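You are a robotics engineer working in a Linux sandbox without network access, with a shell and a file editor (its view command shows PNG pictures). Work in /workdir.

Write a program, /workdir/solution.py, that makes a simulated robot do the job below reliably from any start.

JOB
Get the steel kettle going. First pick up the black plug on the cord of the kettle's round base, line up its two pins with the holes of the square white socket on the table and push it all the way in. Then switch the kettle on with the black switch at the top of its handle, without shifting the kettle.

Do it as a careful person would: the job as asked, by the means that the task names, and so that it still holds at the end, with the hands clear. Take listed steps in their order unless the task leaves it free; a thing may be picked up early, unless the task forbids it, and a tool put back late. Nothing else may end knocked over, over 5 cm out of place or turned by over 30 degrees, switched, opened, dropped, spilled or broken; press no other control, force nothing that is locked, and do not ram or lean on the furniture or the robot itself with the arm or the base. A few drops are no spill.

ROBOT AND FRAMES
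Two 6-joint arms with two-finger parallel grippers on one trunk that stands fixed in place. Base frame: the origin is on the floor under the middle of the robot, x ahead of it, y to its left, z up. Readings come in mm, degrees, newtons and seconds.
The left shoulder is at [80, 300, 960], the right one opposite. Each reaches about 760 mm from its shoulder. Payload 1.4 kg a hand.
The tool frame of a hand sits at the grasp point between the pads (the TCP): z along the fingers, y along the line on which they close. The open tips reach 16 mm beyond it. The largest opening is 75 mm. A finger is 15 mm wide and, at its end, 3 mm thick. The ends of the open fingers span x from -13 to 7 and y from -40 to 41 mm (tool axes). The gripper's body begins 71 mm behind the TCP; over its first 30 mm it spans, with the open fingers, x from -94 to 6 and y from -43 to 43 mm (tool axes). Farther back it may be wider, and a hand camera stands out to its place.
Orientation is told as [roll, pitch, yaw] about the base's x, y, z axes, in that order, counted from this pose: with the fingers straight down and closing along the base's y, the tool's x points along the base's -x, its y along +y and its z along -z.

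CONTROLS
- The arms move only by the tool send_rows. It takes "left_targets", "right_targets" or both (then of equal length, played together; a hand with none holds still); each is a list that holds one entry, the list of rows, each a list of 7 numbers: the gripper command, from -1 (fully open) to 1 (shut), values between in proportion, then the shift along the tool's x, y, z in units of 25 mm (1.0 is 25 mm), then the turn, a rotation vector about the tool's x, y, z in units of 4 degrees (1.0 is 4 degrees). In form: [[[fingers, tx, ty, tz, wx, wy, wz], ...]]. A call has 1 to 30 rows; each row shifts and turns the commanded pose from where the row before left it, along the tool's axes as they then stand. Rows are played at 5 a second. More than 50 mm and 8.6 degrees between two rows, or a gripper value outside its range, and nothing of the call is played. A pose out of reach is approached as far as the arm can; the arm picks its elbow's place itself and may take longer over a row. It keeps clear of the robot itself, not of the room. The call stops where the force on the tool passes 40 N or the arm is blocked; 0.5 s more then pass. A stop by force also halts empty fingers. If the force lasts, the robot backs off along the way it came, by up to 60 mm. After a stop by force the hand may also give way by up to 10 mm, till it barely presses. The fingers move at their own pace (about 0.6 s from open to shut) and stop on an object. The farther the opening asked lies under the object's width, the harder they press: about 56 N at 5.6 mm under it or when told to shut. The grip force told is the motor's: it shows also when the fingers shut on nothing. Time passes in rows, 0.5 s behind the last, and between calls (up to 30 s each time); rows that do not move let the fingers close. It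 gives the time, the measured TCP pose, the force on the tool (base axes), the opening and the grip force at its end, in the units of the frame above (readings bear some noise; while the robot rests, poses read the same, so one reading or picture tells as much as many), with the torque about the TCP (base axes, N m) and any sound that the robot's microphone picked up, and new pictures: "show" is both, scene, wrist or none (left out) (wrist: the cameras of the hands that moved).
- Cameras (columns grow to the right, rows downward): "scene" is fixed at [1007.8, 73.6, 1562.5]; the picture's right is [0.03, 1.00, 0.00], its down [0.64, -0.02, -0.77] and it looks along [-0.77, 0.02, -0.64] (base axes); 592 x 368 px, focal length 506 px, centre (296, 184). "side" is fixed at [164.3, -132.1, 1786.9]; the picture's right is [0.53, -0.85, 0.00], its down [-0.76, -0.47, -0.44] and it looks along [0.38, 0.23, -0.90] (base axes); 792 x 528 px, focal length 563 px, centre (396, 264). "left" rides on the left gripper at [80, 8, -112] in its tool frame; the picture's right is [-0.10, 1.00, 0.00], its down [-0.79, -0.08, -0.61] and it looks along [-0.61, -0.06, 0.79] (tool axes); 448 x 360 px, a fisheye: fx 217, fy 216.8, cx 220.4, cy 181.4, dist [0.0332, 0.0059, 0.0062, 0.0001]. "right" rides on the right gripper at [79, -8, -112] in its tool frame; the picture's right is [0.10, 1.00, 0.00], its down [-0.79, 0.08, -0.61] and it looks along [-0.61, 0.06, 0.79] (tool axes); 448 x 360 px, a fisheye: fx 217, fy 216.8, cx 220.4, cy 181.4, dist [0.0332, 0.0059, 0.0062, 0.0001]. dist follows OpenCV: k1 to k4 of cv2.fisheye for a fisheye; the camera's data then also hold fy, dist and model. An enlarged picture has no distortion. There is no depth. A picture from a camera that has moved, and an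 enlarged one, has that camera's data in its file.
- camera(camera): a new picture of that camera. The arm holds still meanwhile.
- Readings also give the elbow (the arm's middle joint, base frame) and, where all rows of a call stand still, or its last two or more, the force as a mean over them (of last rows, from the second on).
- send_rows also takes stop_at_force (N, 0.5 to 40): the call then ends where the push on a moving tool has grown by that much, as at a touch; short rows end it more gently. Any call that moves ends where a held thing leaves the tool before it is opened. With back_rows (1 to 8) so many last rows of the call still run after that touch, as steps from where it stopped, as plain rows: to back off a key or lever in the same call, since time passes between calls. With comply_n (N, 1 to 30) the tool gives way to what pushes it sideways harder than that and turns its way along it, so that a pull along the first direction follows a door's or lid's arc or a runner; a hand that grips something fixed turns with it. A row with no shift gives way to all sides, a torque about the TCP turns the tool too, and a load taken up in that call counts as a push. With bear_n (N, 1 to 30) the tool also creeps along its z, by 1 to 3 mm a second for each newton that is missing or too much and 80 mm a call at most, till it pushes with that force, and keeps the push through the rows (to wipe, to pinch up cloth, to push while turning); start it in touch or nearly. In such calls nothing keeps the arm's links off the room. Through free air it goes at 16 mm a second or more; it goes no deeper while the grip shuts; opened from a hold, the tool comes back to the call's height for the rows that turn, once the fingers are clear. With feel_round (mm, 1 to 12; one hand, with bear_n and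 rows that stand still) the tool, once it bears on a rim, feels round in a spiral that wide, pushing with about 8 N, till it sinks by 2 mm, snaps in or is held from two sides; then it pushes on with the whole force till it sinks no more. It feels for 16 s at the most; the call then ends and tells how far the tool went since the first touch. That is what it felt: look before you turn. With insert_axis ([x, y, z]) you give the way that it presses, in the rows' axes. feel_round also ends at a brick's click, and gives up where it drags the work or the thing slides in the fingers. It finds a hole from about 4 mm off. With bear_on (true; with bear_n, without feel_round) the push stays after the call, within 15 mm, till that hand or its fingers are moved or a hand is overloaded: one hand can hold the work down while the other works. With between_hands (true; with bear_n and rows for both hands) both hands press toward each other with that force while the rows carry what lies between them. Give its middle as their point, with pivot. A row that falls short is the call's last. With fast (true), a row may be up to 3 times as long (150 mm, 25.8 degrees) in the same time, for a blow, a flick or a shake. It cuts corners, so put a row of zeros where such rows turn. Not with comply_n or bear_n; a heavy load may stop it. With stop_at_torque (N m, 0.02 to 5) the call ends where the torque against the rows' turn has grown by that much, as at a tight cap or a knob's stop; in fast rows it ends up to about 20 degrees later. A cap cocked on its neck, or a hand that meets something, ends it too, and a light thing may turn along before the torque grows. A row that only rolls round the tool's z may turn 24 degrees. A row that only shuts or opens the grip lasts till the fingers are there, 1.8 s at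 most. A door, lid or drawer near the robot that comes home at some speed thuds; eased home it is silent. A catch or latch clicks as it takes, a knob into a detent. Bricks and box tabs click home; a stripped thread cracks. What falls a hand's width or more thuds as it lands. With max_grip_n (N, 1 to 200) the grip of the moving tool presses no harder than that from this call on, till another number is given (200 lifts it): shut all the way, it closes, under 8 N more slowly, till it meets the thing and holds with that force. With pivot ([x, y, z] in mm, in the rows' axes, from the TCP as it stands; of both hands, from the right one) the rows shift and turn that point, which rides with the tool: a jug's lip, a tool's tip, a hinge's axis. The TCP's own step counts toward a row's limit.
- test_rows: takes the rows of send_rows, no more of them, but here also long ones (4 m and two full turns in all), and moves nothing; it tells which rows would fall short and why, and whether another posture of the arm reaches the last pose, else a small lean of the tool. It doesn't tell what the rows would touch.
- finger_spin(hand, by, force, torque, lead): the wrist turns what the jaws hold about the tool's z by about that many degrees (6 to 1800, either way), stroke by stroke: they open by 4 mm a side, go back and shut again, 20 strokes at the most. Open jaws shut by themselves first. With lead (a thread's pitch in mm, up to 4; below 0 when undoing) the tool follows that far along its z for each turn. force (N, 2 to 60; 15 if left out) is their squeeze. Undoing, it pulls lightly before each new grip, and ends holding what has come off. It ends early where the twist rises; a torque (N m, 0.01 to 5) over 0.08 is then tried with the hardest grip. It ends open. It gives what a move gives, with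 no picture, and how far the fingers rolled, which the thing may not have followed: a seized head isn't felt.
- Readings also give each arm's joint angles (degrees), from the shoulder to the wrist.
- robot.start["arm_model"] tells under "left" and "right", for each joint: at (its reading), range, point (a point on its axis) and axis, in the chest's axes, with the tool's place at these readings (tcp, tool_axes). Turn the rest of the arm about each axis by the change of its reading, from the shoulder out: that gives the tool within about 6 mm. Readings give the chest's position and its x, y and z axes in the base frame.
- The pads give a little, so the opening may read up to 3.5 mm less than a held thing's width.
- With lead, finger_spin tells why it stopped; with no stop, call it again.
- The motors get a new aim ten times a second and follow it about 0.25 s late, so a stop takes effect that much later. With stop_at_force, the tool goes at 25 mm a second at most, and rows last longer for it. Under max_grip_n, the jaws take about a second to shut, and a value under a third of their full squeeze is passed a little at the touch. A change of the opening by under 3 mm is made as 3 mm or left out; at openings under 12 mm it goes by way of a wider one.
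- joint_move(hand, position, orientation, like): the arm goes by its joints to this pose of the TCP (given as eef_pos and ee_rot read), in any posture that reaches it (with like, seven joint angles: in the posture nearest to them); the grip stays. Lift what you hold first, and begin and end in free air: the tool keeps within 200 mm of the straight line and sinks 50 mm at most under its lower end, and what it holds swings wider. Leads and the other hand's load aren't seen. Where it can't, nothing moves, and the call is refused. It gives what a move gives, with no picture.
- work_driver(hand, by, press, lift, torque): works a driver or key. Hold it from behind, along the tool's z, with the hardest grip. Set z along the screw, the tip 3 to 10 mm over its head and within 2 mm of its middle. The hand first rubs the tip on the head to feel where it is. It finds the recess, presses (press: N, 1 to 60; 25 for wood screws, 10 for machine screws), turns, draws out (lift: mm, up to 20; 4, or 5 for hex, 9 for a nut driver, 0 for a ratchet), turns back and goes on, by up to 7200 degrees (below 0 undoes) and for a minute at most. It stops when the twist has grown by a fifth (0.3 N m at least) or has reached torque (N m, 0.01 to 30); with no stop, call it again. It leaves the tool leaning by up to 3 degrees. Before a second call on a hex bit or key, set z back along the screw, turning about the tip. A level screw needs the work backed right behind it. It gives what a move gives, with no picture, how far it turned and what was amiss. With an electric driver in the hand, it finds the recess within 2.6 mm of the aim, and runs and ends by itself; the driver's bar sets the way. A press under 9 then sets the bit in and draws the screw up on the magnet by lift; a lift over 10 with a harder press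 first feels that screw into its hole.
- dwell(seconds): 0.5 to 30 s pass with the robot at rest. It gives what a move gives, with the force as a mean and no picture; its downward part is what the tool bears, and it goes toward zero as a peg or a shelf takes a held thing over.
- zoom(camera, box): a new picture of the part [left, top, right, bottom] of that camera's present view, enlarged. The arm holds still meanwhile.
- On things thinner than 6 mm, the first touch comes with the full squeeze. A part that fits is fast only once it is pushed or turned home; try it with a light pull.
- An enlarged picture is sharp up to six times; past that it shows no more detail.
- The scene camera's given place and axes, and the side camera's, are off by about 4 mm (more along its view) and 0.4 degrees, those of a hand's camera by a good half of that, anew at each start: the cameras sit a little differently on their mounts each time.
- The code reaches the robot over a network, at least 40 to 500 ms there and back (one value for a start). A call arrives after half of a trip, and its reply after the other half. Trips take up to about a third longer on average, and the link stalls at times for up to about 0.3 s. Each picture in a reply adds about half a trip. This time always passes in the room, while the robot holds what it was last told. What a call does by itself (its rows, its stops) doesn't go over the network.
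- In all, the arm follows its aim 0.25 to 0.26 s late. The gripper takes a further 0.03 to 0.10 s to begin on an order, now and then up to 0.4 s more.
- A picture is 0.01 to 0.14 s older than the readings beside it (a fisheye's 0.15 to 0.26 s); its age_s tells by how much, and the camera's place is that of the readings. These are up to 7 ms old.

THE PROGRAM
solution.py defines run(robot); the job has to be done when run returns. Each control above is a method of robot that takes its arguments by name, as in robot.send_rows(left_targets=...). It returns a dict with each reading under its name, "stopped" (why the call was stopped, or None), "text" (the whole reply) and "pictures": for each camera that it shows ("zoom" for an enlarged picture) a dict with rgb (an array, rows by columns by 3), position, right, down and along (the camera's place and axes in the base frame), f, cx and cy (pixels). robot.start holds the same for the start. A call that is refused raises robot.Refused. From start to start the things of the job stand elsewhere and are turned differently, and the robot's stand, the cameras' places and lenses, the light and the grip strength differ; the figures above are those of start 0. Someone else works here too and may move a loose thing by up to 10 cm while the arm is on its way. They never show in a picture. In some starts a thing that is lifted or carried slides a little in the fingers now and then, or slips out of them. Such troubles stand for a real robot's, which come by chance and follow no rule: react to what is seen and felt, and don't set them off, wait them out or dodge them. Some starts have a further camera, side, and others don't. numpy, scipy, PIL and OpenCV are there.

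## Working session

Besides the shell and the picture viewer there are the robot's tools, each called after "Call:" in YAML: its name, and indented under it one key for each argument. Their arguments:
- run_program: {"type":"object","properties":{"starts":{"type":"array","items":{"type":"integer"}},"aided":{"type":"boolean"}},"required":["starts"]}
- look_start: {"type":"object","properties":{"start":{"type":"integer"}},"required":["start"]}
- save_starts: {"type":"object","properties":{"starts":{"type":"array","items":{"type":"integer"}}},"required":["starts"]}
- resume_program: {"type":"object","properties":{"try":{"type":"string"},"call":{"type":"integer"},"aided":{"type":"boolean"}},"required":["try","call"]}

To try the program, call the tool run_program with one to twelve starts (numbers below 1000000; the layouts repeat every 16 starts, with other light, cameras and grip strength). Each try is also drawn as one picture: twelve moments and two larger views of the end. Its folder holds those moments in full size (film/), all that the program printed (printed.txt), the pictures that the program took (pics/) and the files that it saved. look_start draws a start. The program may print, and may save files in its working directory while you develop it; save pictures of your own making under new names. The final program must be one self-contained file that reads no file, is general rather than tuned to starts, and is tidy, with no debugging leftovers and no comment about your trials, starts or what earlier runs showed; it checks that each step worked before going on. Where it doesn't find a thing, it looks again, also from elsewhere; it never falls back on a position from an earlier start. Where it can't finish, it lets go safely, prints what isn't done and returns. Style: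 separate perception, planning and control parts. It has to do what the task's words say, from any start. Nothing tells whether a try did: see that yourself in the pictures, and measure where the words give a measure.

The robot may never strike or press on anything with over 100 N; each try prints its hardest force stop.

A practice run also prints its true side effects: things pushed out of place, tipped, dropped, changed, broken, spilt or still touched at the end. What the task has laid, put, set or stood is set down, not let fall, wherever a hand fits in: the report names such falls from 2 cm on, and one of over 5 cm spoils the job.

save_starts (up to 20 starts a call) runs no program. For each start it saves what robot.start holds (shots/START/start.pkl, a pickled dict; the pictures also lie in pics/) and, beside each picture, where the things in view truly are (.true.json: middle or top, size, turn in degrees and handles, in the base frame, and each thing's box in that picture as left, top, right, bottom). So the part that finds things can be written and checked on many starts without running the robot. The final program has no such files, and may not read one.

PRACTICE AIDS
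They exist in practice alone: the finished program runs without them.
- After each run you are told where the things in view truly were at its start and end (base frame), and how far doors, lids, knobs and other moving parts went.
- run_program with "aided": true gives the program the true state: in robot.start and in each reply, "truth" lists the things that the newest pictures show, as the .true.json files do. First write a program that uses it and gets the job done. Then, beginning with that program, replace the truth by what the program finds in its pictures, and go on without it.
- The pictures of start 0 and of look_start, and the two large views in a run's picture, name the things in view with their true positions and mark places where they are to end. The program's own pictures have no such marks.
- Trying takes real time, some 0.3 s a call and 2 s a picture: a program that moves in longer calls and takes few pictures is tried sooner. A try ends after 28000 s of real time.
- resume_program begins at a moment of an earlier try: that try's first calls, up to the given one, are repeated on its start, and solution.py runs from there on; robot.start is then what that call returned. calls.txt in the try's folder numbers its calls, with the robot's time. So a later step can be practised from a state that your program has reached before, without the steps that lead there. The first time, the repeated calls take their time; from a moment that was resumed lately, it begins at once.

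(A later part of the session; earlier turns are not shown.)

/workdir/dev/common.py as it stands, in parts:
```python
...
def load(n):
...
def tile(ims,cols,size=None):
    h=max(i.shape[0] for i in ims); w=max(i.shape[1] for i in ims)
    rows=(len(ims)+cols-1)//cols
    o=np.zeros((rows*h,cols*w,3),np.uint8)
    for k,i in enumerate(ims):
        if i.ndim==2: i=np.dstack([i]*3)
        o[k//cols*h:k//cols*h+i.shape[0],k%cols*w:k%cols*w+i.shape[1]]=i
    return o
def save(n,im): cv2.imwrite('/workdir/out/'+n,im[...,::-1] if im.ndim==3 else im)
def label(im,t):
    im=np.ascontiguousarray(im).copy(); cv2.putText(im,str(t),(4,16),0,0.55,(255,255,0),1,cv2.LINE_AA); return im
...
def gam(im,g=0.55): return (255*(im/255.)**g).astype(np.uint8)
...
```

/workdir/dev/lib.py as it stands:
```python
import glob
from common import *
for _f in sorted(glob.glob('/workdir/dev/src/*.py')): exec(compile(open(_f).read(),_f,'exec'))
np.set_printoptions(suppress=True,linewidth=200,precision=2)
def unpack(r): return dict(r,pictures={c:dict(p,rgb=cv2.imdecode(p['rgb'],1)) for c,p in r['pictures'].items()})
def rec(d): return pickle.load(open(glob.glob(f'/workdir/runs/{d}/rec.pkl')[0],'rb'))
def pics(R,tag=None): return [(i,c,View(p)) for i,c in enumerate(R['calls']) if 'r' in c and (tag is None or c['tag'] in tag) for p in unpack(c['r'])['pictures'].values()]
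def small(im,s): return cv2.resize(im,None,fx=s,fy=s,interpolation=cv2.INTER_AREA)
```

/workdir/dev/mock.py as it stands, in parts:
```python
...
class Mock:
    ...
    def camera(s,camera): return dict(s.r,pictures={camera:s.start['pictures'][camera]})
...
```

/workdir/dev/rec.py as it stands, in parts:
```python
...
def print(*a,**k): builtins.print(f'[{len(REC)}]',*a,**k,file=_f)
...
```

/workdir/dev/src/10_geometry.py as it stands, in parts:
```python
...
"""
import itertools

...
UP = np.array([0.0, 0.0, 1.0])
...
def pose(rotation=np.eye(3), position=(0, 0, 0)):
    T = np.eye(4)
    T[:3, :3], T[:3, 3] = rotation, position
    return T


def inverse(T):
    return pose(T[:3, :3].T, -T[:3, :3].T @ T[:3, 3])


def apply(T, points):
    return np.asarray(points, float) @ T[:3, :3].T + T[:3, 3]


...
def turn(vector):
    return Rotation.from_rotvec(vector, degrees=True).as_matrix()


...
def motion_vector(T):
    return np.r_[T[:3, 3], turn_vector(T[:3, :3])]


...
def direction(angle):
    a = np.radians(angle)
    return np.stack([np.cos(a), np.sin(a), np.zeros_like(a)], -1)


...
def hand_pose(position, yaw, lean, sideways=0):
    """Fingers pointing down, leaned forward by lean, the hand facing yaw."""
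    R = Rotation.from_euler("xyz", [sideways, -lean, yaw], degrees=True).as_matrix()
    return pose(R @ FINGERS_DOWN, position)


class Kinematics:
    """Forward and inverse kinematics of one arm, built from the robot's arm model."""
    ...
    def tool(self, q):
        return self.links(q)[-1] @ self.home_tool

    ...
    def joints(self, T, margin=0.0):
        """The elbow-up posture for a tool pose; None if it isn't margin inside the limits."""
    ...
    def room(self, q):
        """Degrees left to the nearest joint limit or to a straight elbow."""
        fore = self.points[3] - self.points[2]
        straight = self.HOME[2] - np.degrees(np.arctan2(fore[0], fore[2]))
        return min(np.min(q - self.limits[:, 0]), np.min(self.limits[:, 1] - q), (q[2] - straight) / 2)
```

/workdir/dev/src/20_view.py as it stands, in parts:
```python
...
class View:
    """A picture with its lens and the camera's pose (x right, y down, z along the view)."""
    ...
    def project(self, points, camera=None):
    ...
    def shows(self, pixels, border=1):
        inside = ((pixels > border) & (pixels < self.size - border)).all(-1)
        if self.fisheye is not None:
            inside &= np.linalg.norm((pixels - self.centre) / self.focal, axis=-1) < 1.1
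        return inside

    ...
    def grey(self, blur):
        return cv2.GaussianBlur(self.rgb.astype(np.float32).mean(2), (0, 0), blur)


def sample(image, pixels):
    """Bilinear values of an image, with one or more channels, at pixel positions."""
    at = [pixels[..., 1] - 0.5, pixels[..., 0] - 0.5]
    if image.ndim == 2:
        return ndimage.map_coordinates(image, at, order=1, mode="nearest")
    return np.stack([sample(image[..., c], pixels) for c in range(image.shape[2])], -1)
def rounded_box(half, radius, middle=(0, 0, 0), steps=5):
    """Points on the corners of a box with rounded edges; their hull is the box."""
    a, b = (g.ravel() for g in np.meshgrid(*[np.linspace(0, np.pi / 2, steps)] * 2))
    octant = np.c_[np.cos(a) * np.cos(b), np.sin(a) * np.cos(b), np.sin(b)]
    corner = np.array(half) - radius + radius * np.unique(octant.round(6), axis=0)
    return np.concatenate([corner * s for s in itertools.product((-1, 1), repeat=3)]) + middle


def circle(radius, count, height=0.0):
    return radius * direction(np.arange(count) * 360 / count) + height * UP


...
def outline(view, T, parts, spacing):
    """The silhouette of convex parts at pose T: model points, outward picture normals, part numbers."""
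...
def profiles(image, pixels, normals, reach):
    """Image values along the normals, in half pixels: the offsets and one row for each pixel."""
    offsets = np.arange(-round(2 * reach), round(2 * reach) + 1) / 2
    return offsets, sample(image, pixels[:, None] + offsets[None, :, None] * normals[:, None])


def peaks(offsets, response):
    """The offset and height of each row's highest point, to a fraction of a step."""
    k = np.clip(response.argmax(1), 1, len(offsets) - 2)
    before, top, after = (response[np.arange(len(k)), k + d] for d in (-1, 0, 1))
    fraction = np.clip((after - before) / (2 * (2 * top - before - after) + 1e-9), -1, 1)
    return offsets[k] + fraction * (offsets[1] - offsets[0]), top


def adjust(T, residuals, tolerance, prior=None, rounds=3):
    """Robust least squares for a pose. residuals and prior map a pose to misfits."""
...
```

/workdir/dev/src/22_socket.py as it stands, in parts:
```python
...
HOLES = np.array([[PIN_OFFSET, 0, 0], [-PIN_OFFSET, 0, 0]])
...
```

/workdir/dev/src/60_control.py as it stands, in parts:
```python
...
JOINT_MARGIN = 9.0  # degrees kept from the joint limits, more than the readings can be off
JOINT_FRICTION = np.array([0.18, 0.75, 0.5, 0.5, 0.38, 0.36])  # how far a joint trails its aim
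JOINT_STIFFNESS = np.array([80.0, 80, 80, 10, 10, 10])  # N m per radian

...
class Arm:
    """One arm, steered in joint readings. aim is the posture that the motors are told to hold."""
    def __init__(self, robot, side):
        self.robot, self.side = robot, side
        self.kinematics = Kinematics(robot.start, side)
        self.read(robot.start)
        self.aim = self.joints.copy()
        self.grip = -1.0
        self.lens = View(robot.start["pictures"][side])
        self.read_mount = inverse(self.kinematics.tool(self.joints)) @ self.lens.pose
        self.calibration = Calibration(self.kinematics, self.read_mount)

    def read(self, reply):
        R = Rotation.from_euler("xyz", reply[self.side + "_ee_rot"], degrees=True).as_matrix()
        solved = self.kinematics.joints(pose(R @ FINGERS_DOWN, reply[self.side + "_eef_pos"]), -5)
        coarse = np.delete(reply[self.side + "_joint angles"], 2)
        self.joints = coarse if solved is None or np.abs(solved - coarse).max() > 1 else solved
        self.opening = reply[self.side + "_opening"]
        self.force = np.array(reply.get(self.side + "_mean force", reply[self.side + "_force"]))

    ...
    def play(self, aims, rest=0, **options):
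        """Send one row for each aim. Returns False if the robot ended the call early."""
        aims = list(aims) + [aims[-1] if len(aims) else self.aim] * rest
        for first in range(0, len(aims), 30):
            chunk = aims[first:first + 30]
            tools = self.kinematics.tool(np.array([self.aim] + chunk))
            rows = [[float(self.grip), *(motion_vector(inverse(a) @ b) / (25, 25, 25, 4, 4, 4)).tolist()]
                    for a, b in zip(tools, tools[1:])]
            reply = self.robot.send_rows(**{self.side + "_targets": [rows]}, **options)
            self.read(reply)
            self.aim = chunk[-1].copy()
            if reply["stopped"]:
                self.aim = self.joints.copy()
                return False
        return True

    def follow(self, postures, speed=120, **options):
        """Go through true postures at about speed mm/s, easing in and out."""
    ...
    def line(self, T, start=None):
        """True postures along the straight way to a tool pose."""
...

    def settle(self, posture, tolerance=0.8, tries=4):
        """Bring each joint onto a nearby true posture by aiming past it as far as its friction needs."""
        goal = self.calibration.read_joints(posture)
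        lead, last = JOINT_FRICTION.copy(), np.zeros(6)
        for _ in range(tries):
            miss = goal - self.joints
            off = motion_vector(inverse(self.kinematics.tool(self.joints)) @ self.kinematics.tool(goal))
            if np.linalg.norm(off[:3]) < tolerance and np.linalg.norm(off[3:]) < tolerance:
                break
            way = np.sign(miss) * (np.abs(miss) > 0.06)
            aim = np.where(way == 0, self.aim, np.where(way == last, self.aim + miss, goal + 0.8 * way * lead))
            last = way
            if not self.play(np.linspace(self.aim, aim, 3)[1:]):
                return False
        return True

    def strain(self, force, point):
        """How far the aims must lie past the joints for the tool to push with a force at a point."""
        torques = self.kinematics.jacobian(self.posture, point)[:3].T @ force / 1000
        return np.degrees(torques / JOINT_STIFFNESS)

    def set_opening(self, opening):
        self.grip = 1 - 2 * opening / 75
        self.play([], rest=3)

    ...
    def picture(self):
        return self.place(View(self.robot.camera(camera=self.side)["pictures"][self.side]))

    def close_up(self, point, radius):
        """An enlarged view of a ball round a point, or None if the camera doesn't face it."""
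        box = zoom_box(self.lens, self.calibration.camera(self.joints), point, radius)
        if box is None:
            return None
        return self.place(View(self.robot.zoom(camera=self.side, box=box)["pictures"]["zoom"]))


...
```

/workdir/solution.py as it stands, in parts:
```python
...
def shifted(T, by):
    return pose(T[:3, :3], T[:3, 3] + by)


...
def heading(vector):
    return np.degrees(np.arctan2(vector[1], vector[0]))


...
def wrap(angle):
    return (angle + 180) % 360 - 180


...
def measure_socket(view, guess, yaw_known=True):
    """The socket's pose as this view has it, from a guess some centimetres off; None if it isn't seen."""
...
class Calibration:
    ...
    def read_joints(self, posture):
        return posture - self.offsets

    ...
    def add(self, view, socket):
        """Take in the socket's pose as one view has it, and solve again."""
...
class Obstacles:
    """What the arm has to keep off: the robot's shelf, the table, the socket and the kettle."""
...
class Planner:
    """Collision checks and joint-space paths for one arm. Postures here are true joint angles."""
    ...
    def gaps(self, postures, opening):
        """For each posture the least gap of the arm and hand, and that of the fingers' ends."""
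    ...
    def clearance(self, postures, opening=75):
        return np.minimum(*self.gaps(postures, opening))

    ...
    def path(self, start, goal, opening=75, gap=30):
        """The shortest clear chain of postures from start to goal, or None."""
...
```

View /workdir/out/a.png

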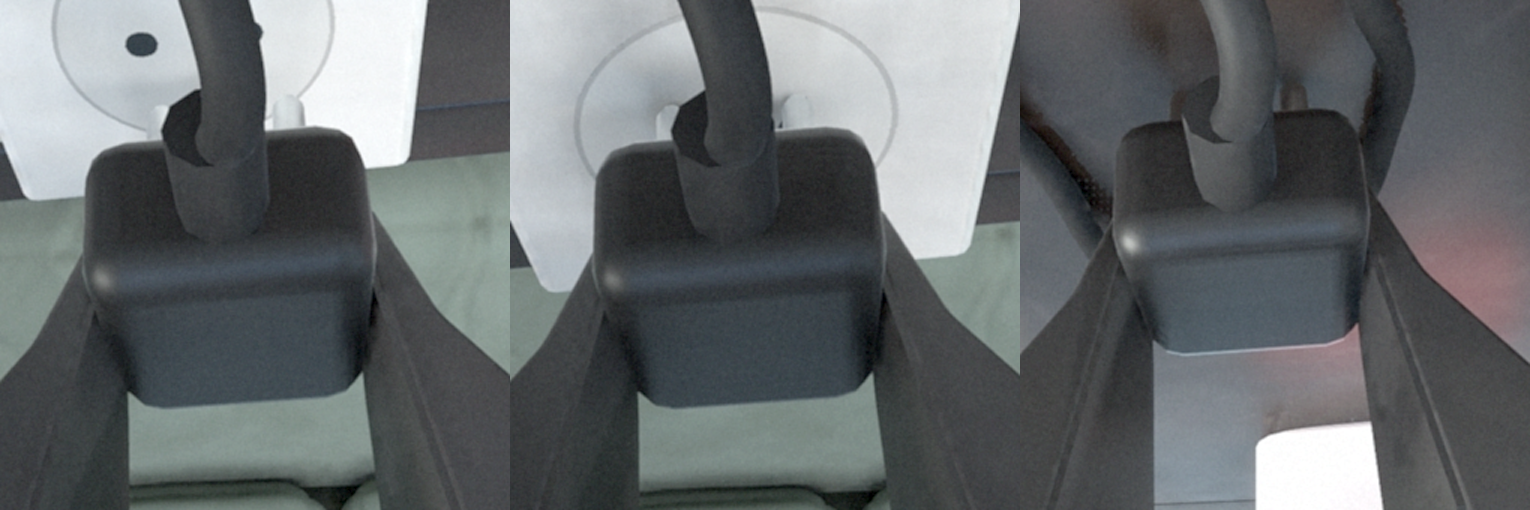

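```bash
cd /workdir/dev; cat > src/28_plug.py <<'E'


# ---- The plug. Its frame: origin in the body's middle, x along the pins' line, pins down, cord toward -y.

PLUG_HALF = np.array([18.0, 20.0, 12.0])
PIN_LENGTH = 19.0
PIN_TIPS = HOLES - (PLUG_HALF[2] + PIN_LENGTH) * UP
PLUG_BODY = rounded_box(PLUG_HALF, 4)
PLUG_SLEEVE = np.r_[circle(5.2, 16, -20), circle(5.2, 16, -38)][:, [0, 2, 1]]


def edge_profiles(image, pixels, normals, reach, length):
    """How fast the colour changes across the outline, averaged over a length along it."""
    along = normals[:, ::-1] * (1, -1)
    rows = [profiles(image, pixels + t * length * along, normals, reach) for t in (-0.5, -0.25, 0, 0.25, 0.5)]
    values = np.mean([row[1] for row in rows], axis=0)
    return rows[0][0], 2 * np.linalg.norm(np.gradient(values, axis=1), axis=-1)


def fit_plug(views, T, reaches, prior):
    """Fit the plug's silhouette in all views at once. Returns the pose and the share of edges found."""
    share = 0.0
    for reach in reaches:
        matches, wanted = [], 0
        for view in views:
            scale = view.scale(T[:3, 3])
            points, normals, _ = outline(view, T, [PLUG_BODY, PLUG_SLEEVE], 1.5 * scale)
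            pixels = view.project(apply(T, points))
            offsets, response = edge_profiles(view.tones, pixels, normals, max(reach * scale, 2), 2.5 * scale)
            nearness = np.exp(-0.5 * (offsets / offsets[-1]) ** 2)
            offset, strength = peaks(offsets, np.log1p(response) * nearness)
            seen = view.shows(pixels, 3)
            good = seen & (strength > 0.5)
            wanted += seen.sum()
            matches.append((view, points[good], normals[good] / scale, (pixels + offset[:, None] * normals)[good]))

        def residuals(P):
            return np.concatenate([((v.project(apply(P, p)) - found) * n).sum(1) for v, p, n, found in matches])

        T = adjust(T, residuals, reach / 4, prior)
        share = np.sum(np.abs(residuals(T)) < reach / 2) / max(wanted, 1)
    return T, share
E
python3 - <<'E'
import re
s=open('/workdir/dev/src/20_view.py').read()
s=s.replace('''        return cv2.GaussianBlur(self.rgb.astype(np.float32).mean(2), (0, 0), blur)
''','''        return cv2.GaussianBlur(self.rgb.astype(np.float32).mean(2), (0, 0), blur)

    @functools.cached_property
    def tones(self):
        """Brightness and two tints in percent steps, so that edges between dark things count."""
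        red, green, blue = cv2.split(100 * np.log(cv2.GaussianBlur(self.rgb.astype(np.float32), (0, 0), 1) + 15))
        return np.dstack([(red + green + blue) / 3, 1.5 * (red - green), 1.5 * (green - blue)])
''')
open('/workdir/dev/src/20_view.py','w').write(s)
s=open('/workdir/dev/src/10_geometry.py').read().replace('import itertools','import functools\nimport itertools'); open('/workdir/dev/src/10_geometry.py','w').write(s)
E
cat >> lib.py <<'E'
def placed(R,v):
    K=Kinematics(R['start'],'left'); s=unpack(R['start']); a=Arm.__new__(Arm); a.side='left'; a.kinematics=K; a.read(s)
    rm=inverse(K.tool(a.joints))@View(s['pictures']['left']).pose
    v.joints=K.joints(v.pose@inverse(rm),-5); v.tool=K.tool(v.joints+R['extra']['offsets']); v.pose=v.tool@R['extra']['mount']; return v
def draw(v,T,parts=None,crop=None,size=400,extra=None,g=.6):
    parts=parts or [PLUG_BODY,PLUG_SLEEVE]; c=v.project(T[:3,3]); h=(crop or 45)*v.scale(T[:3,3]); k=size/(2*h)
    M=np.array([[k,0,-(c[0]-h)*k+(k-1)/2],[0,k,-(c[1]-h)*k+(k-1)/2]]); im=gam(cv2.warpAffine(v.rgb,M,(size,size),flags=cv2.INTER_CUBIC),g)
    p=outline(v,T,parts,2*v.scale(T[:3,3]))[0]; p=np.r_[p,PIN_TIPS if extra is None else extra]
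    for u in (v.project(apply(T,p))-c+h)*k: cv2.circle(im,tuple(int(x) for x in np.round((u-.5)*16)),12,(255,255,0),-1,cv2.LINE_AA,4)
    return im
def true_plug(R,i):
    for c in R['calls'][i::-1]+[dict(r=R['start'])]:
        for t in c.get('r',{}).get('truth',[]):
            if t['name']=='kettle base plug' and c['r']['pictures']: return R['extra']['E']@pose(turn(t['yaw']*UP),np.array(t['centre'])+9.7*UP)
E
cat > t.py <<'E'
from lib import *
ims=[]
for d,ids in (('009_start7',(6,11,41,45,47,50,76,77,86,87)),('009_start5',(6,11,40,45,47,50)),('009_start13',(6,11,39,46,48))):
  R=rec(d); P={i:v for i,c,v in pics(R)}
  for i in ids:
    v=placed(R,P[i]); T0=true_plug(R,i)
    T,sh=fit_plug([v],T0,(5,4,3,2,1.5,1,1),lambda S:motion_vector(inverse(T0)@S)/(3,3,3,3,3,3))
    print(d,i,round(sh,2),motion_vector(inverse(T0)@T),motion_vector(inverse(v.tool@pose(hand_pose((0,0,0),90,25)[:3,:3].T))@T))
    ims.append(label(draw(v,T,size=270),i))
save('a.png',tile(ims,7))
E
python3 t.py
```

```text
009_start7 6 0.81 [ 0.07  1.76  2.05 -3.17  1.91  1.04] [ 114.13  175.29 -206.63   17.14    9.29  -36.88]
009_start7 11 0.94 [ -2.78   1.93 -10.49  -9.45   0.87   1.03] [ -99.51  158.82 -228.99   10.95    0.97   -3.06]
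009_start7 41 0.91 [-0.74 -0.   -3.83 -5.41 -1.27 -0.89] [ -2.58   2.43 -59.79  -4.94  -1.21  -1.1 ]
009_start7 45 0.94 [-0.37  2.1  -4.72 -4.2   0.47  0.56] [-0.91  2.04 -7.68 -4.17  0.52  0.68]
009_start7 47 0.92 [-0.3   1.21 -4.53 -6.35 -0.07 -0.48] [ 1.14  0.14 -6.54 -6.35 -0.02 -1.34]
009_start7 50 0.89 [-0.84  2.46 -4.99 -6.24 -0.66 -0.17] [ 1.17  1.4  -7.39 -5.13 -0.06 -0.98]
009_start7 76 0.97 [ 1.3   5.91 -2.63 -4.5  -0.32 -1.06] [ 1.19  2.88 -8.37 -2.95 -0.76 -1.06]
009_start7 77 0.75 [ 1.56  4.32 -2.08 -3.03 -0.49 -1.81] [ 1.45  1.26 -7.86 -1.47 -0.92 -1.8 ]
009_start7 86 0.83 [ 1.7   6.19 -3.49  2.38  0.68 -0.95] [ 1.27  2.12 -9.28  2.9   0.32 -0.82]
009_start7 87 0.8 [ 1.8   6.09 -2.63 -1.03  0.05 -1.2 ] [ 1.37  2.01 -8.42 -0.51 -0.31 -1.09]
009_start5 6 0.85 [-1.15 -1.76 -3.35  2.19  2.14 -0.24] [ 142.27  148.29 -216.2    13.21   23.23 -166.33]
009_start5 11 0.93 [  0.61  -1.49 -10.2    5.1    1.86  -0.33] [ -92.73  144.12 -232.05   16.6    17.87 -131.61]
009_start5 40 0.91 [ 3.5  -3.4  -4.66  0.09 -0.71  0.4 ] [  -5.21    0.47  -58.27   -1.2    -6.77 -178.86]
009_start5 45 0.97 [ 2.75 -3.09 -3.22  0.34  0.33  0.42] [  -2.39    3.16   -5.67    0.71   -8.14 -179.44]
009_start5 47 0.89 [ 2.41 -1.16 -3.6   1.24 -1.9   1.17] [   0.63    1.88   -4.71   -2.69   -9.42 -177.84]
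009_start5 50 0.92 [ 2.93 -2.48 -2.99  1.92 -1.99  0.77] [   0.62    2.22   -4.95   -1.57   -8.32 -178.16]
009_start13 6 0.9 [ 2.1   2.38 -0.49 -3.02 -6.02  1.33] [ 102.34   70.96 -250.12   15.41   10.95  -60.64]
009_start13 11 0.91 [-0.51 -1.74 -4.91 -2.6   2.7  -1.07] [ -22.46   61.81 -263.9    18.87    8.31  -28.62]
009_start13 39 0.95 [ 3.3   1.33 -5.76 -7.13 -1.34 -1.22] [  3.34  -2.9  -62.69 -11.86  -1.19  -1.38]
009_start13 46 0.57 [  2.04  -8.52   1.03 -10.52  -1.29  -1.58] [  0.73  -9.21  -0.73 -15.5   -1.23  -1.44]
009_start13 48 0.89 [ 4.59  2.95 -4.1  -5.76 -0.8  -1.83] [  3.15   1.11  -6.78 -10.83  -0.71  -1.73]
```

View /workdir/out/a.png

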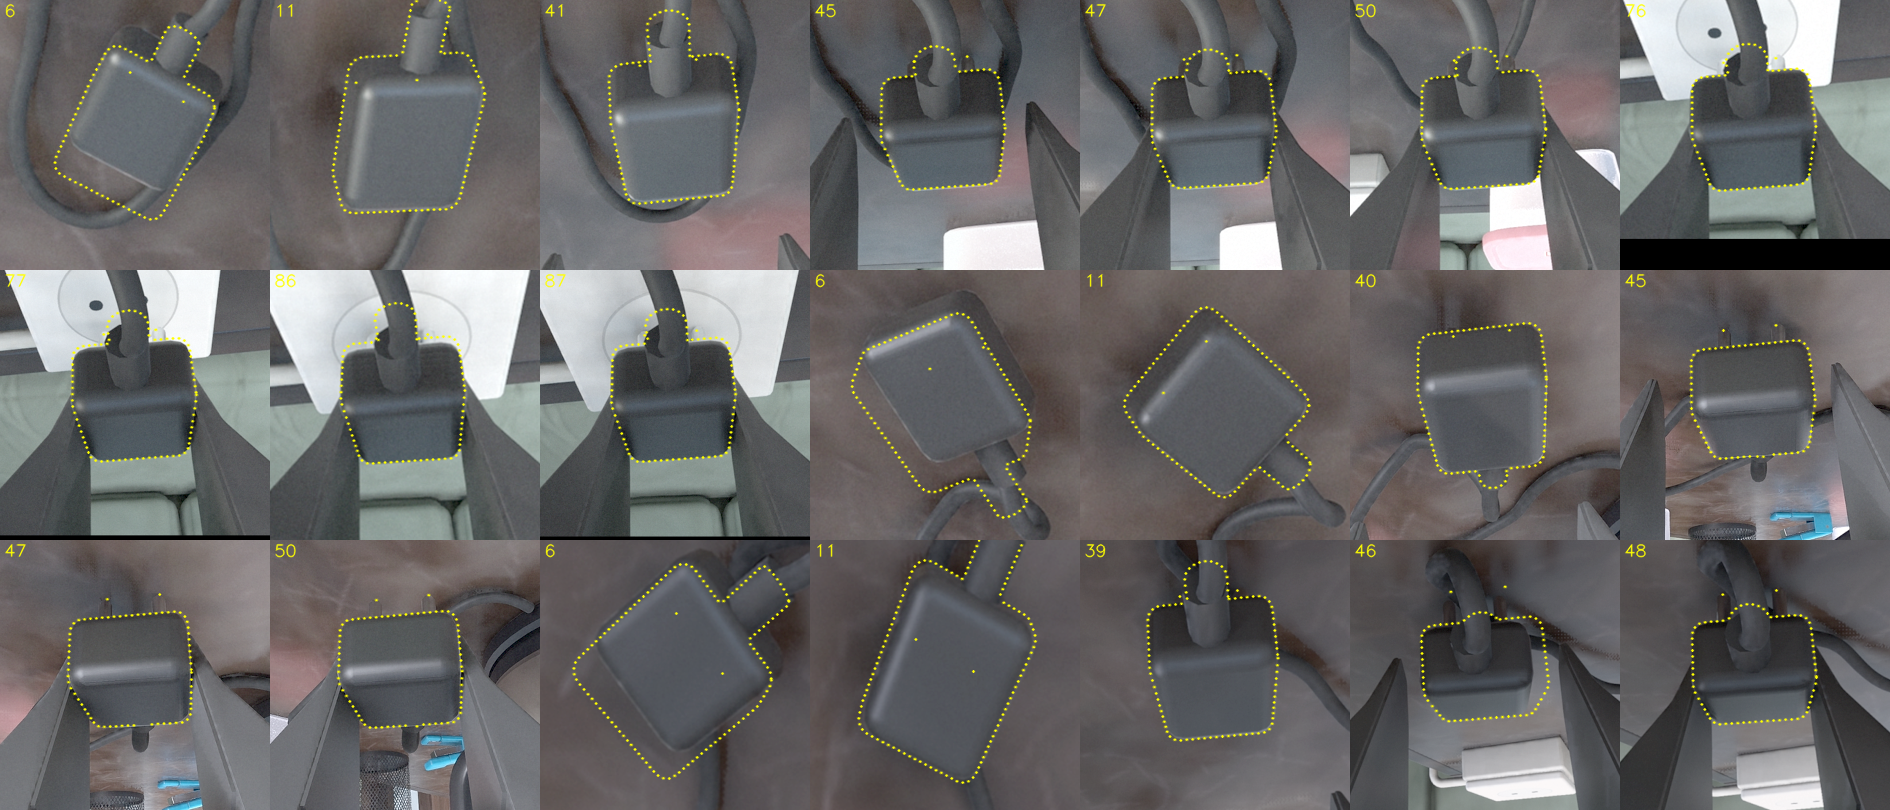

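```bash
cd /workdir; grep -h NOTE runs/*/log.txt | sed 's/^\[[0-9]*\]//' | cut -c1-420 | sort | uniq -c | sort -rn | head -12; cd dev; cat > t.py <<'E'
from lib import *
R=rec('009_start7'); c=R['calls'][89]; print({k:v for k,v in c['r'].items() if k not in('pictures','truth')})
s=unpack(R['start']); K=Kinematics(s,'right'); print(K.limits, K.points)
for S in ((502,-78),(431,-7),(467,28),(537,-42)):
  for az in (-135,-120,-105,-90,-70):
    T=hand_pose(np.r_[S,757]+190*direction(az)+90*UP,az+180,50); q=K.joints(T); print(S,az,q, None if q is None else round(K.room(q)))
E
python3 t.py | cut -c1-1500
```

```text
     18  NOTE None ["left joints allow a turn about the tool's z of: [120.0, -120.0]"]
      6  NOTE None ["left joints allow a turn about the tool's z of: [160.0, -80.0]"]
      5  NOTE None ["left joints allow a turn about the tool's z of: [110.0, -120.0]"]
      3  NOTE None ["left joints allow a turn about the tool's z of: [110.0, -130.0]"]
      2  NOTE None ["left joints allow a turn about the tool's z of: [80.0, -160.0]"]
      2  NOTE None ["left joints allow a turn about the tool's z of: [160.0, -70.0]"]
      2  NOTE None ["left joints allow a turn about the tool's z of: [130.0, -110.0]"]
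      2  NOTE None ["left joints allow a turn about the tool's z of: [120.0, -130.0]"]
      2  NOTE None ["left joints allow a turn about the tool's z of: [120.0, -110.0]"]
      1  NOTE stopped in row 9 (left hand): the held thing left the tool; the commanded pose is now the measured one ['stopped in row 9 (left hand): the held thing left the tool; the commanded pose is now the measured one']
      1  NOTE None ['the left tool went since the first touch: [1.5, -0.3, -0.1]']
      1  NOTE None ["left joints allow a turn about the tool's z of: [160.0, -90.0]"]
{'stopped': None, 'text': "time_s: 103.6\nleft_eef_pos: [461.0, -46.1, 795.5]\nleft_ee_rot: [-0.8, -25.1, -43.0]\nleft_force: [-1.4, 2.4, 2.8]\nleft_mean force: [-0.6, 0.83, 3.13]\nleft_torque: [-0.05, 0.0, -0.08]\nleft_opening: 35.3\nleft_finger_force: 57.3\nleft_joint angles: [40.4, 53.1, 0.0, 70.8, 31.0, 88.1, -2.3]\nleft_elbow: [236.0, 149.9, 1119.1]\nright_eef_pos: [395.3, -296.9, 885.7]\nright_ee_rot: [0.5, 0.5, 0.7]\nright_force: [-0.2, 0.4, -0.2]\nright_mean force: [0.09, -0.12, 0.23]\nright_torque: [0.01, 0.0, 0.0]\nright_opening: 75.0\nright_finger_force: 0.0\nright_joint angles: [0.3, 26.8, 0.0, 93.2, 60.5, 89.5, -0.4]\nright_elbow: [198.9, -298.9, 1196.1]\nleft joints allow a turn about the tool's z of: [120.0, -120.0]\nchest position: [0.1, -0.1, 960.1]\nchest axes: [[1.0, 0.0, 0.0], [0.0, 1.0, 0.0], [0.0, 0.0, 1.0]]", 'time_s': 103.6, 'left_eef_pos': [461.0, -46.1, 795.5], 'left_ee_rot': [-0.8, -25.1, -43.0], 'left_force': [-1.4, 2.4, 2.8], 'left_mean force': [-0.6, 0.83, 3.13], 'left_torque': [-0.05, 0.0, -0.08], 'left_opening': 35.3, 'left_finger_force': 57.3, 'left_joint angles': [40.4, 53.1, 0.0, 70.8, 31.0, 88.1, -2.3], 'left_elbow': [236.0, 149.9, 1119.1], 'right_eef_pos': [395.3, -296.9, 885.7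], 'right_ee_rot': [0.5, 0.5, 0.7], 'right_force': [-0.2, 0.4, -0.2], 'right_mean force': [0.09, -0.12, 0.23], 'right_torque': [0.01, 0.0, 0.0], 'right_opening': 75.0, 'right_finger_force': 0.0, 'right_joint angles': [0.3, 26.8, 0.0, 93.2, 60.5, 89.5, -0.4], 'right_e
[[-148.  173.]
 [ -88.  118.]
 [   2.  175.]
 [ -88.   88.]
 [   2.  178.]
 [-118.  118.]] [[  60.1  -300.1   919.2 ]
 [  80.1  -300.1   960.1 ]
 [  80.14 -300.12 1224.09]
 [ 325.17 -300.09 1284.11]
 [ 364.57 -300.09 1210.13]
 [ 325.16 -300.08 1174.8 ]]
(502, -78) -135 [  4.27  -1.46 151.23 -11.86  60.01 -28.96] 24
(502, -78) -120 [ -5.42  11.92 132.54   9.17  45.84 -54.57] 42
(502, -78) -105 [ -8.85  28.6  106.41  37.71  40.39 -80.48] 38
(502, -78) -90 [  -8.62   48.79   71.94   69.41   40.77 -103.27] 15
(502, -78) -70 None None
(431, -7) -135 [ 28.06 -14.01 163.24 -17.98  77.11 -11.07] 12
(431, -7) -120 [ 10.7   -3.08 151.62  -6.39  54.5  -36.77] 23
(431, -7) -105 [  2.68  12.41 130.94  16.75  43.13 -63.62] 41
(431, -7) -90 [  0.62  30.   104.02  45.24  40.   -89.04] 29
(431, -7) -70 [   2.61   58.82   53.94   86.84   43.03 -115.98] 1
(467, 28) -135 [ 31.43  -1.5  153.46 -21.16  79.65  -8.82] 22
(467, 28) -120 [ 16.52   5.98 143.    -9.84  58.19 -31.37] 32
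(467, 28) -105 [  8.38  18.85 122.95  12.89  45.32 -56.08] 43
(467, 28) -90 [  5.48  35.88  94.46  43.17  40.31 -81.52] 36
(467, 28) -70 None None
(537, -42) -135 [ 11.16   6.75 143.21 -14.67  64.75 -23.32] 32
(537, -42) -120 [  1.34  17.52 126.     4.68  49.14 -46.55] 47
(537, -42) -105 [ -3.01  33.05  99.63  33.42  41.47 -71.71] 39
(537, -42) -90 [ -3.72  55.02  60.2   69.21  40.14 -95.77] 19
(537, -42) -70 None None
```

```bash
cd /workdir/dev; python3 - <<'E'
s=open('src/60_control.py').read()
a=s.index('    def settle('); b=s.index('    def strain(')
s=s[:a]+'''    def settle(self, T, tolerance=0.8, tries=5):
        """Bring the tool onto a nearby pose by aiming each joint as far past it as the joint trails."""
        for _ in range(tries):
            off = motion_vector(inverse(self.tool) @ T)
            if np.linalg.norm(off[:3]) < tolerance and np.linalg.norm(off[3:]) < tolerance:
                break
            if not self.nudge(T):
                return False
        return True

    def nudge(self, T):
        """One small move toward a tool pose; it also learns each joint's friction."""
        miss = self.line(T)[-1] - self.posture
        way = np.sign(miss) * (np.abs(miss) > JOINT_GRAIN)
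        before, lag = self.joints, self.aim - self.joints
        step = np.abs(way) * (miss + (way - self.way) * self.friction)
        aim = before + miss + np.clip(lag + step - miss, -MOST_LAG, MOST_LAG)
        reversing = way * self.way < 0
        if not self.play([self.aim + t * (aim - self.aim) for t in (0.5, 0.8, 0.95, 1)]):
            return False
        short = way * (before + miss - self.joints)
        learned = np.clip(self.friction + 0.4 * short, 0.3 * JOINT_FRICTION, 1.6 * JOINT_FRICTION)
        self.friction = np.where(reversing, learned, self.friction)
        return True

'''+s[b:]
s=s.replace('''            self.aim = chunk[-1].copy()
''','''            for step in np.diff([self.aim] + chunk, axis=0):
                self.way = np.clip(self.way + step / self.friction, -1, 1)
            self.aim = chunk[-1].copy()
''').replace('''                self.aim = self.joints.copy()
                return False''','''                self.aim, self.way = self.joints.copy(), np.zeros(6)
                return False''').replace('''        self.grip = -1.0
''','''        self.friction = 0.9 * JOINT_FRICTION
        self.way = np.zeros(6)  # how far each joint's friction is taken up, from -1 to 1
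        self.grip = -1.0
''').replace('''JOINT_STIFFNESS =''','''JOINT_GRAIN = np.array([0.02, 0.02, 0.03, 0.06, 0.06, 0.15])  # smaller misses are left alone
MOST_LAG = np.array([5.0, 6, 6, 12, 12, 4])  # an aim lies no farther than this past a free move's goal
JOINT_STIFFNESS =''')
open('src/60_control.py','w').write(s)
E
cat > e4.py <<'E'

def run(robot):
    truth={t['name']:t for t in robot.start['truth']}
    def tp(name='kettle base plug',cam='left'):
        r=robot.camera(camera=cam); t={t['name']:t for t in r['truth']}.get(name); print('  TRUE',name,t and {k:t[k] for k in ('centre','yaw','tilt','now') if k in t}); return t
    arm=Arm(robot,'left'); K=arm.kinematics; cal=arm.calibration; eye=Arm(robot,'right')
    S=pose(turn(45*UP),np.r_[truth['socket']['centre'][:2],757.2]); S0=S
    obs=Obstacles(720,S,pose(turn(-45*UP),np.r_[truth['kettle base']['centre'][:2],720])); pl=Planner(K,obs)
    def st(t): print(t,'tool',arm.tool[:3,3],'F',arm.force,'lag',arm.aim-arm.joints,'open',arm.opening)
    def go(T,opening=75):
        q=K.joints(T,JOINT_MARGIN)
        if q is None or pl.clearance(q,opening)[0]<(15 if opening==75 else -20): print('skip',T[:3,3]); return False
        p=pl.path(arm.posture,q,opening)
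        if p is None: print('no path'); return False
        return arm.follow(p[1:])
    def watch(az,h,r=190):
        q=eye.kinematics.joints(hand_pose(S0[:3,3]+r*direction(az)+h*UP,az+180,55),JOINT_MARGIN)
        if q is not None: eye.follow([q])
        return q is not None
    T=arm.tool
    arm.follow(arm.line(shifted(T,22*UP)),40); arm.follow(arm.line(hand_pose(T[:3,3]+70*UP,0,12)),60)
    arm.follow(arm.line(hand_pose(np.r_[T[:2,3],1010],0,25)))
    az=heading(S[:3,3]-K.points[0])
    TAG[0]='calib'
    for d,y,l,sd in [([-120,120,220],0,15,0),([0,0,110],0,35,0),([0,0,70],0,50,0),([0,0,60],40,35,0),([0,0,60],-40,35,0),([-70,70,60],0,10,0),([0,0,70],0,35,25),([0,0,70],0,35,-25),([-150,130,90],0,25,0),([0,0,50],0,35,0)]:
        if go(hand_pose(S[:3,3]+d,az+y,l,sd)):
            G=S if cal.socket is None else cal.socket
            v=arm.close_up(G[:3,3]-10*UP,80); M=v and measure_socket(v,G)
            if M is None: print('no socket'); continue
            cal.add(v,M)
    E=cal.socket@inverse(S); S=cal.socket; obs.socket=S; obs.kettle=E@obs.kettle; obs.table=S[2,3]-37.2
    EXTRA.update(E=E,offsets=cal.offsets,mount=cal.mount,sightings=cal.sightings,S=S); print('cal',cal.offsets,motion_vector(inverse(S0)@S))
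    t=truth['kettle base plug']; P=E@pose(turn(t['yaw']*UP),np.array(t['centre'])+9.5*UP)
    lean=27; GR=np.array([0,-5,8.]); G=hand_pose(apply(P,GR),heading(P[:3,1]),lean)
    TAG[0]='ring'
    for d,y,l,sd in [([0,60,90],0,-10,0),([0,0,90],0,20,0),([0,0,70],35,25,0),([0,0,70],-35,25,0),([0,20,70],0,15,25),([0,20,70],0,15,-25)]:
        if go(hand_pose(apply(P,d),heading(P[:3,1])+y,l,sd)): arm.close_up(P[:3,3],55)
    t=tp(); P=E@pose(turn(t['yaw']*UP),np.array(t['centre'])+9.5*UP); G=hand_pose(apply(P,GR),heading(P[:3,1]),lean)
    TAG[0]='pre'; arm.grip=1-2*60/75
    if not go(shifted(G,50*UP),60): return
    arm.settle(shifted(G,50*UP),2); arm.close_up(P[:3,3],50)
    lag=arm.aim-arm.joints
    arm.follow(arm.line(G),60); st('down'); arm.settle(G); st('settled'); print(G[:3,3])
    TAG[0]='around'; arm.close_up(P[:3,3],50); arm.set_opening(0); st('shut'); TAG[0]='held'; arm.close_up(P[:3,3],50)
    H=inverse(arm.tool)@P
    arm.follow(arm.line(shifted(G,70*UP)),60); st('lift'); tp()
    if arm.opening<20: return
    goal=S@pose(turn(180*UP),[0,0,12])@inverse(H)
    way=arm.line(shifted(goal,55*UP)); print('carry gap',pl.gaps(np.array(way),36)[0].min())
    TAG[0]='carry'; arm.follow(way,60); st('carried'); tp()
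    if arm.opening<20: return
    T=shifted(goal,27*UP); arm.follow(arm.line(shifted(T,10*UP)),30); arm.settle(T); st('over')
    TAG[0]='over'; arm.close_up(S[:3,3]+15*UP,75)
    for a,h in ((-92,130),(-92,50),(-135,130),(-135,50),(-112,70)):
        if watch(a,h): eye.picture(); eye.close_up(S0[:3,3]+10*UP,80)
    TAG[0]='steps'
    for d in ([2,0,0],[-1,0,0],[0,2,0],[0,-1,0],[0,0,1],[0,0,-2],[0,0,-2]):
        T=shifted(T,S[:3,:3]@d)
        for k in range(4):
            arm.nudge(T); e=motion_vector(inverse(T)@arm.tool); print('step',d,e,arm.friction)
            if np.linalg.norm(e[:3])<.3: break
        arm.close_up(S[:3,3]+15*UP,75)
    TAG[0]='peck'
    for k in range(2):
        t=tp(); d=S0[:3,3]+23*UP-t['centre']; Rz=turn(wrap(-135-t['yaw'])*UP); T=pose(Rz@T[:3,:3],arm.tool[:3,3]+d); arm.settle(T,.4)
    tp(); z0=T[2,3]; tip=S[:3,3]
    for dx,dy in sorted(itertools.product((-2,-1,0,1,2),repeat=2),key=lambda p:np.hypot(*p))[:13]:
        A=shifted(T,1.2*S[:3,:3]@(dx,dy,0)); arm.settle(A,.35); arm.close_up(S[:3,3]+15*UP,75); eye.close_up(S0[:3,3]+10*UP,80)
        keep=arm.aim.copy(); fr=arm.friction.copy()
        for k in range(1,4): arm.nudge(shifted(A,-k*UP))
        arm.friction=fr; a=arm.aim.copy(); arm.play(np.linspace(a,a+arm.strain(-4*UP,tip),6)[1:]); st(f'peck {dx} {dy}'); print('   ',arm.tool[:3,3]-A[:3,3])
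        arm.close_up(S[:3,3]+15*UP,75); eye.close_up(S0[:3,3]+10*UP,80)
        if arm.tool[2,3]<z0-4.5: break
        arm.play(np.linspace(arm.aim,a,4)[1:]); arm.nudge(shifted(A,UP)); arm.friction=fr
    else: return
    TAG[0]='push'; lag=a-cal.read_joints(K.joints(shifted(A,-3*UP)))
    for f in (6,9,12,15,18,22,26,30):
        if not arm.play(np.linspace(arm.aim,arm.joints+lag+arm.strain(-f*UP,tip),6)[1:]): break
        st(f'push {f}'); print('   ',motion_vector(inverse(A@H)@arm.tool@H)); eye.close_up(S0[:3,3]+10*UP,80)
    arm.play(np.linspace(arm.aim,arm.joints+arm.strain(-6*UP,tip),6)[1:]); arm.play(np.linspace(arm.aim,arm.joints,4)[1:]); st('relaxed'); tp(); arm.close_up(S[:3,3]+15*UP,75)
    TAG[0]='free'; arm.set_opening(60); arm.follow(arm.line(shifted(arm.tool,70*UP)),50); arm.close_up(S[:3,3]+15*UP,75); eye.close_up(S0[:3,3]+10*UP,80); tp()
    TAG[0]='switch'; W=apply(obs.kettle,(106,0,210)); arm.grip=-1
    for d,y,l,sd in [([0,0,70],0,25,0),([-20,0,60],35,30,0),([-20,0,60],-35,30,0),([-30,-30,25],45,40,0)]:
        if go(hand_pose(W+d,y,l,sd)): arm.close_up(W,50)
    arm.grip=1; TIP=np.array([2,0,16.]); Q=hand_pose(W,20,30); Q=shifted(Q,-Q[:3,:3]@TIP)
    if not go(shifted(Q,35*UP),0): return
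    arm.follow(arm.line(shifted(Q,16*UP)),30); arm.settle(shifted(Q,8*UP)); arm.close_up(W,50); tp('kettle switch')
    TAG[0]='press'
    for k in range(6,-12,-2):
        fr=arm.friction; arm.nudge(shifted(Q,k*UP)); arm.friction=fr; st(f'press {k}'); print('   ',arm.tool[:3,3]-Q[:3,3]); arm.close_up(W,50); t=tp('kettle switch')
        if arm.tool[2,3]>Q[2,3]+k+2.5: break
    lag=arm.aim-arm.joints
    for f in (1,2,3,5,7,9,12):
        arm.play(np.linspace(arm.aim,arm.joints+lag+arm.strain(-f*UP,W),5)[1:]); st(f'force {f}'); print('   ',arm.tool[:3,3]-Q[:3,3]); arm.close_up(W,50); t=tp('kettle switch')
        if t and abs(t.get('now',0))>10: break
    arm.play(np.linspace(arm.aim,arm.joints,4)[1:]); arm.follow(arm.line(shifted(arm.tool,50*UP)),40)
    TAG[0]='after'; arm.grip=-1
    for d,y,l,sd in [([0,0,70],0,25,0),([-20,0,60],35,30,0),([-20,0,60],-35,30,0),([-30,-30,25],45,40,0),([0,0,70],0,25,0)]:
        if go(hand_pose(W+d,y,l,sd)): arm.close_up(W,50)
    tp('kettle switch')
E
cat src/[1-6]*.py e4.py rec.py > ../solution.py; python3 mock.py 7; tail -3 /tmp/mock/log.txt
```

```text
ValueError: matmul: Input operand 0 does not have enough dimensions (has 0, gufunc core with signature (n?,k),(k,m?)->(n?,m?) requires 1)

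[23] cpu 0.22487036999999999Traceback (most recent call last):
  File "/workdir/dev/mock.py", line 21, in <module>
    runpy.run_path('/workdir/solution.py')['run'](Mock(int(sys.argv[1])))
    ~~~~~~~~~~~~~~~~~~~~~~~~~~~~~~~~~~~~~~~~~~~~~^^^^^^^^^^^^^^^^^^^^^^^^
  File "/workdir/solution.py", line 905, in run
    try: _run(Recorder(robot))
         ~~~~^^^^^^^^^^^^^^^^^
  File "/workdir/solution.py", line 810, in run
    E=cal.socket@inverse(S); S=cal.socket; obs.socket=S; obs.kettle=E@obs.kettle; obs.table=S[2,3]-37.2
      ~~~~~~~~~~^~~~~~~~~~~
ValueError: matmul: Input operand 0 does not have enough dimensions (has 0, gufunc core with signature (n?,k),(k,m?)->(n?,m?) requires 1)
```

```bash
cd /workdir/dev; sed -i 's/^    E=cal.socket@inverse(S); S=cal.socket;/    if cal.socket is None: cal.socket=S\n&/' e4.py; cat src/[1-6]*.py e4.py rec.py > ../solution.py; python3 mock.py 7; tail -3 /tmp/mock/log.txt; python3 -c "
from common import *
print(load(7)[1]['kettle switch'])"
```

```text
<run_path>.Failure: a straight move is out of reach

[92] cpu 0.49556588
{'name': 'kettle switch', 'centre': [508.0, 270.0, 922.0], 'handles': [[514.0, 264.0, 930.0]], 'moves': 'turns', 'axis': [0.71, 0.71, 0.0], 'pivot': [491.0, 287.0, 926.0], 'now': -0.0, 'shut_open': [0.0, 12.0], 'box': [476, 175, 494, 194], 'boxes': {'side': [476, 175, 494, 194], 'scene': [267, 316, 289, 330]}}Traceback (most recent call last):
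  File "/workdir/dev/mock.py", line 21, in <module>
    runpy.run_path('/workdir/solution.py')['run'](Mock(int(sys.argv[1])))
    ~~~~~~~~~~~~~~~~~~~~~~~~~~~~~~~~~~~~~~~~~~~~~^^^^^^^^^^^^^^^^^^^^^^^^
  File "/workdir/solution.py", line 906, in run
    try: _run(Recorder(robot))
         ~~~~^^^^^^^^^^^^^^^^^
  File "/workdir/solution.py", line 845, in run
    t=tp(); d=S0[:3,3]+23*UP-t['centre']; Rz=turn(wrap(-135-t['yaw'])*UP); T=pose(Rz@T[:3,:3],arm.tool[:3,3]+d); arm.settle(T,.4)
                                                                                                                 ~~~~~~~~~~^^^^^^
  File "/workdir/solution.py", line 726, in settle
    if not self.nudge(T):
           ~~~~~~~~~~^^^
  File "/workdir/solution.py", line 732, in nudge
    miss = self.line(T)[-1] - self.posture
           ~~~~~~~~~^^^
  File "/workdir/solution.py", line 717, in line
    raise Failure("a straight move is out of reach")
<run_path>.Failure: a straight move is out of reach
```

Call:
run_program:
  starts: [7,8]
  aided: true

```text
start 7: the program ran to its end; ended at 286 s after 201 calls; force stops 0; side effects: none; picture: runs/010_start7/film.png
truly, at the start (base frame, mm): kettle base plug middle [415.0, 187.0, 741.0], turned -131.0 degrees; socket middle [467.0, -42.0, 746.0], turned -135.0 degrees; kettle switch middle [508.0, 270.0, 922.0], turned to -0.0 degrees (shut 0.0, open 12.0); kettle lid middle [440.0, 338.0, 923.0], turned to -0.0 degrees (shut 0.0, open 85.0); steel kettle middle [454.0, 324.0, 831.0], turned -45.0 degrees; teaspoon middle [253.0, 284.0, 727.0], turned -129.0 degrees; kettle base middle [438.0, 339.0, 733.0], turned -135.0 degrees; kettle base cord middle [405.0, 190.0, 729.0]; sponge middle [202.0, 159.0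, 736.0]; small purple bottle cap middle [499.0, 506.0, 786.0], turned -135.0 degrees; small purple bottle middle [499.0, 506.0, 755.0], turned -135.0 degrees; small blue stapler arm middle [633.0, 273.0, 741.0], turned to -0.0 degrees (shut 0.0, open 13.0); small blue stapler middle [633.0, 272.0, 730.0], turned -100.0 degrees; sugar box lid middle [598.0, 81.0, 786.0], turned -127.0 degrees; sugar box middle [598.0, 81.0, 754.0], turned -127.0 degrees; black mesh pen cup middle [711.0, 194.0, 769.0], turned -135.0 degrees
truly, at the end (base frame, mm): kettle base plug middle [467.0, -43.0, 760.0], turned -135.0 degrees; socket middle [467.0, -42.0, 746.0], turned -135.0 degrees; kettle switch middle [508.0, 271.0, 917.0], turned to 12.0 degrees (shut 0.0, open 12.0); kettle lid middle [441.0, 338.0, 923.0], turned to -0.0 degrees (shut 0.0, open 85.0); steel kettle middle [454.0, 323.0, 831.0], turned -44.0 degrees; small blue stapler arm middle [633.0, 273.0, 741.0], turned to -0.0 degrees (shut 0.0, open 13.0); sugar box lid middle [598.0, 81.0, 786.0], turned -127.0 degrees; kettle base middle [439.0, 339.0, 733.0], turned -134.0 degrees; small blue stapler middle [633.0, 272.0, 730.0], turned -100.0 degrees; black mesh pen cup middle [711.0, 194.0, 769.0], turned -135.0 degrees; kettle base cord middle [421.0, 106.0, 734.0]; sugar box middle [598.0, 81.0, 754.0], turned -127.0 degrees; small purple bottle cap middle [499.0, 506.0, 786.0], turned -135.0 degrees; small pink-lidded box lid middle [735.0, 368.0, 761.0], turned -163.0 degrees; small purple bottle middle [499.0, 506.0, 755.0], turned -135.0 degrees; small pink-lidded box middle [735.0, 368.0, 741.0], turned -163.0 degrees
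truly, parts that move: kettle switch turns from 0 (shut) to 12 (open) degrees: -0 at the start, -0 to 12 on the way, 12 at the end; kettle lid turns from 0 (shut) to 85 (open) degrees: -0 at the start, -0 to -0 on the way, -0 at the end; small blue stapler arm turns from 0 (shut) to 13 (open) degrees: -0 at the start, -0 to -0 on the way, -0 at the end

start 8: the program ran to its end; ended at 269 s after 202 calls; force stops 0; side effects: none; picture: runs/010_start8/film.png
truly, at the start (base frame, mm): kettle base plug middle [325.0, 227.0, 741.0], turned -177.0 degrees; socket middle [467.0, -42.0, 746.0], turned -135.0 degrees; kettle switch middle [508.0, 270.0, 922.0], turned to -0.0 degrees (shut 0.0, open 12.0); kettle lid middle [440.0, 338.0, 923.0], turned to -0.0 degrees (shut 0.0, open 85.0); steel kettle middle [454.0, 324.0, 831.0], turned -45.0 degrees; teaspoon middle [253.0, 284.0, 727.0], turned -129.0 degrees; kettle base cord middle [367.0, 209.0, 732.0]; kettle base middle [438.0, 339.0, 733.0], turned -135.0 degrees; sponge middle [202.0, 159.0, 736.0]; small purple bottle cap middle [499.0, 506.0, 786.0], turned -135.0 degrees; small purple bottle middle [499.0, 506.0, 755.0], turned -135.0 degrees; small blue stapler arm middle [633.0, 273.0, 741.0], turned to -0.0 degrees (shut 0.0, open 13.0); small blue stapler middle [633.0, 272.0, 730.0], turned -100.0 degrees; sugar box lid middle [598.0, 81.0, 786.0], turned -127.0 degrees; sugar box middle [598.0, 81.0, 754.0], turned -127.0 degrees; black mesh pen cup middle [711.0, 194.0, 769.0], turned -135.0 degrees
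truly, at the end (base frame, mm): kettle base plug middle [468.0, -43.0, 773.0], turned -135.0 degrees; socket middle [467.0, -42.0, 746.0], turned -135.0 degrees; kettle switch middle [508.0, 271.0, 917.0], turned to 12.0 degrees (shut 0.0, open 12.0); kettle lid middle [441.0, 338.0, 923.0], turned to -0.0 degrees (shut 0.0, open 85.0); steel kettle middle [454.0, 324.0, 831.0], turned -44.0 degrees; small blue stapler arm middle [633.0, 273.0, 741.0], turned to -0.0 degrees (shut 0.0, open 13.0); sugar box lid middle [598.0, 81.0, 786.0], turned -127.0 degrees; kettle base middle [439.0, 339.0, 733.0], turned -134.0 degrees; small blue stapler middle [633.0, 272.0, 730.0], turned -100.0 degrees; kettle base cord middle [435.0, 111.0, 738.0]; black mesh pen cup middle [711.0, 194.0, 769.0], turned -135.0 degrees; sugar box middle [598.0, 81.0, 754.0], turned -127.0 degrees; small purple bottle cap middle [499.0, 506.0, 786.0], turned -135.0 degrees; small pink-lidded box lid middle [735.0, 368.0, 761.0], turned -163.0 degrees; small purple bottle middle [499.0, 506.0, 755.0], turned -135.0 degrees; small pink-lidded box middle [735.0, 368.0, 741.0], turned -163.0 degrees
truly, parts that move: kettle switch turns from 0 (shut) to 12 (open) degrees: -0 at the start, -0 to 12 on the way, 12 at the end; kettle lid turns from 0 (shut) to 85 (open) degrees: -0 at the start, -0 to -0 on the way, -0 at the end; small blue stapler arm turns from 0 (shut) to 13 (open) degrees: -0 at the start, -0 to -0 on the way, -0 at the end
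```

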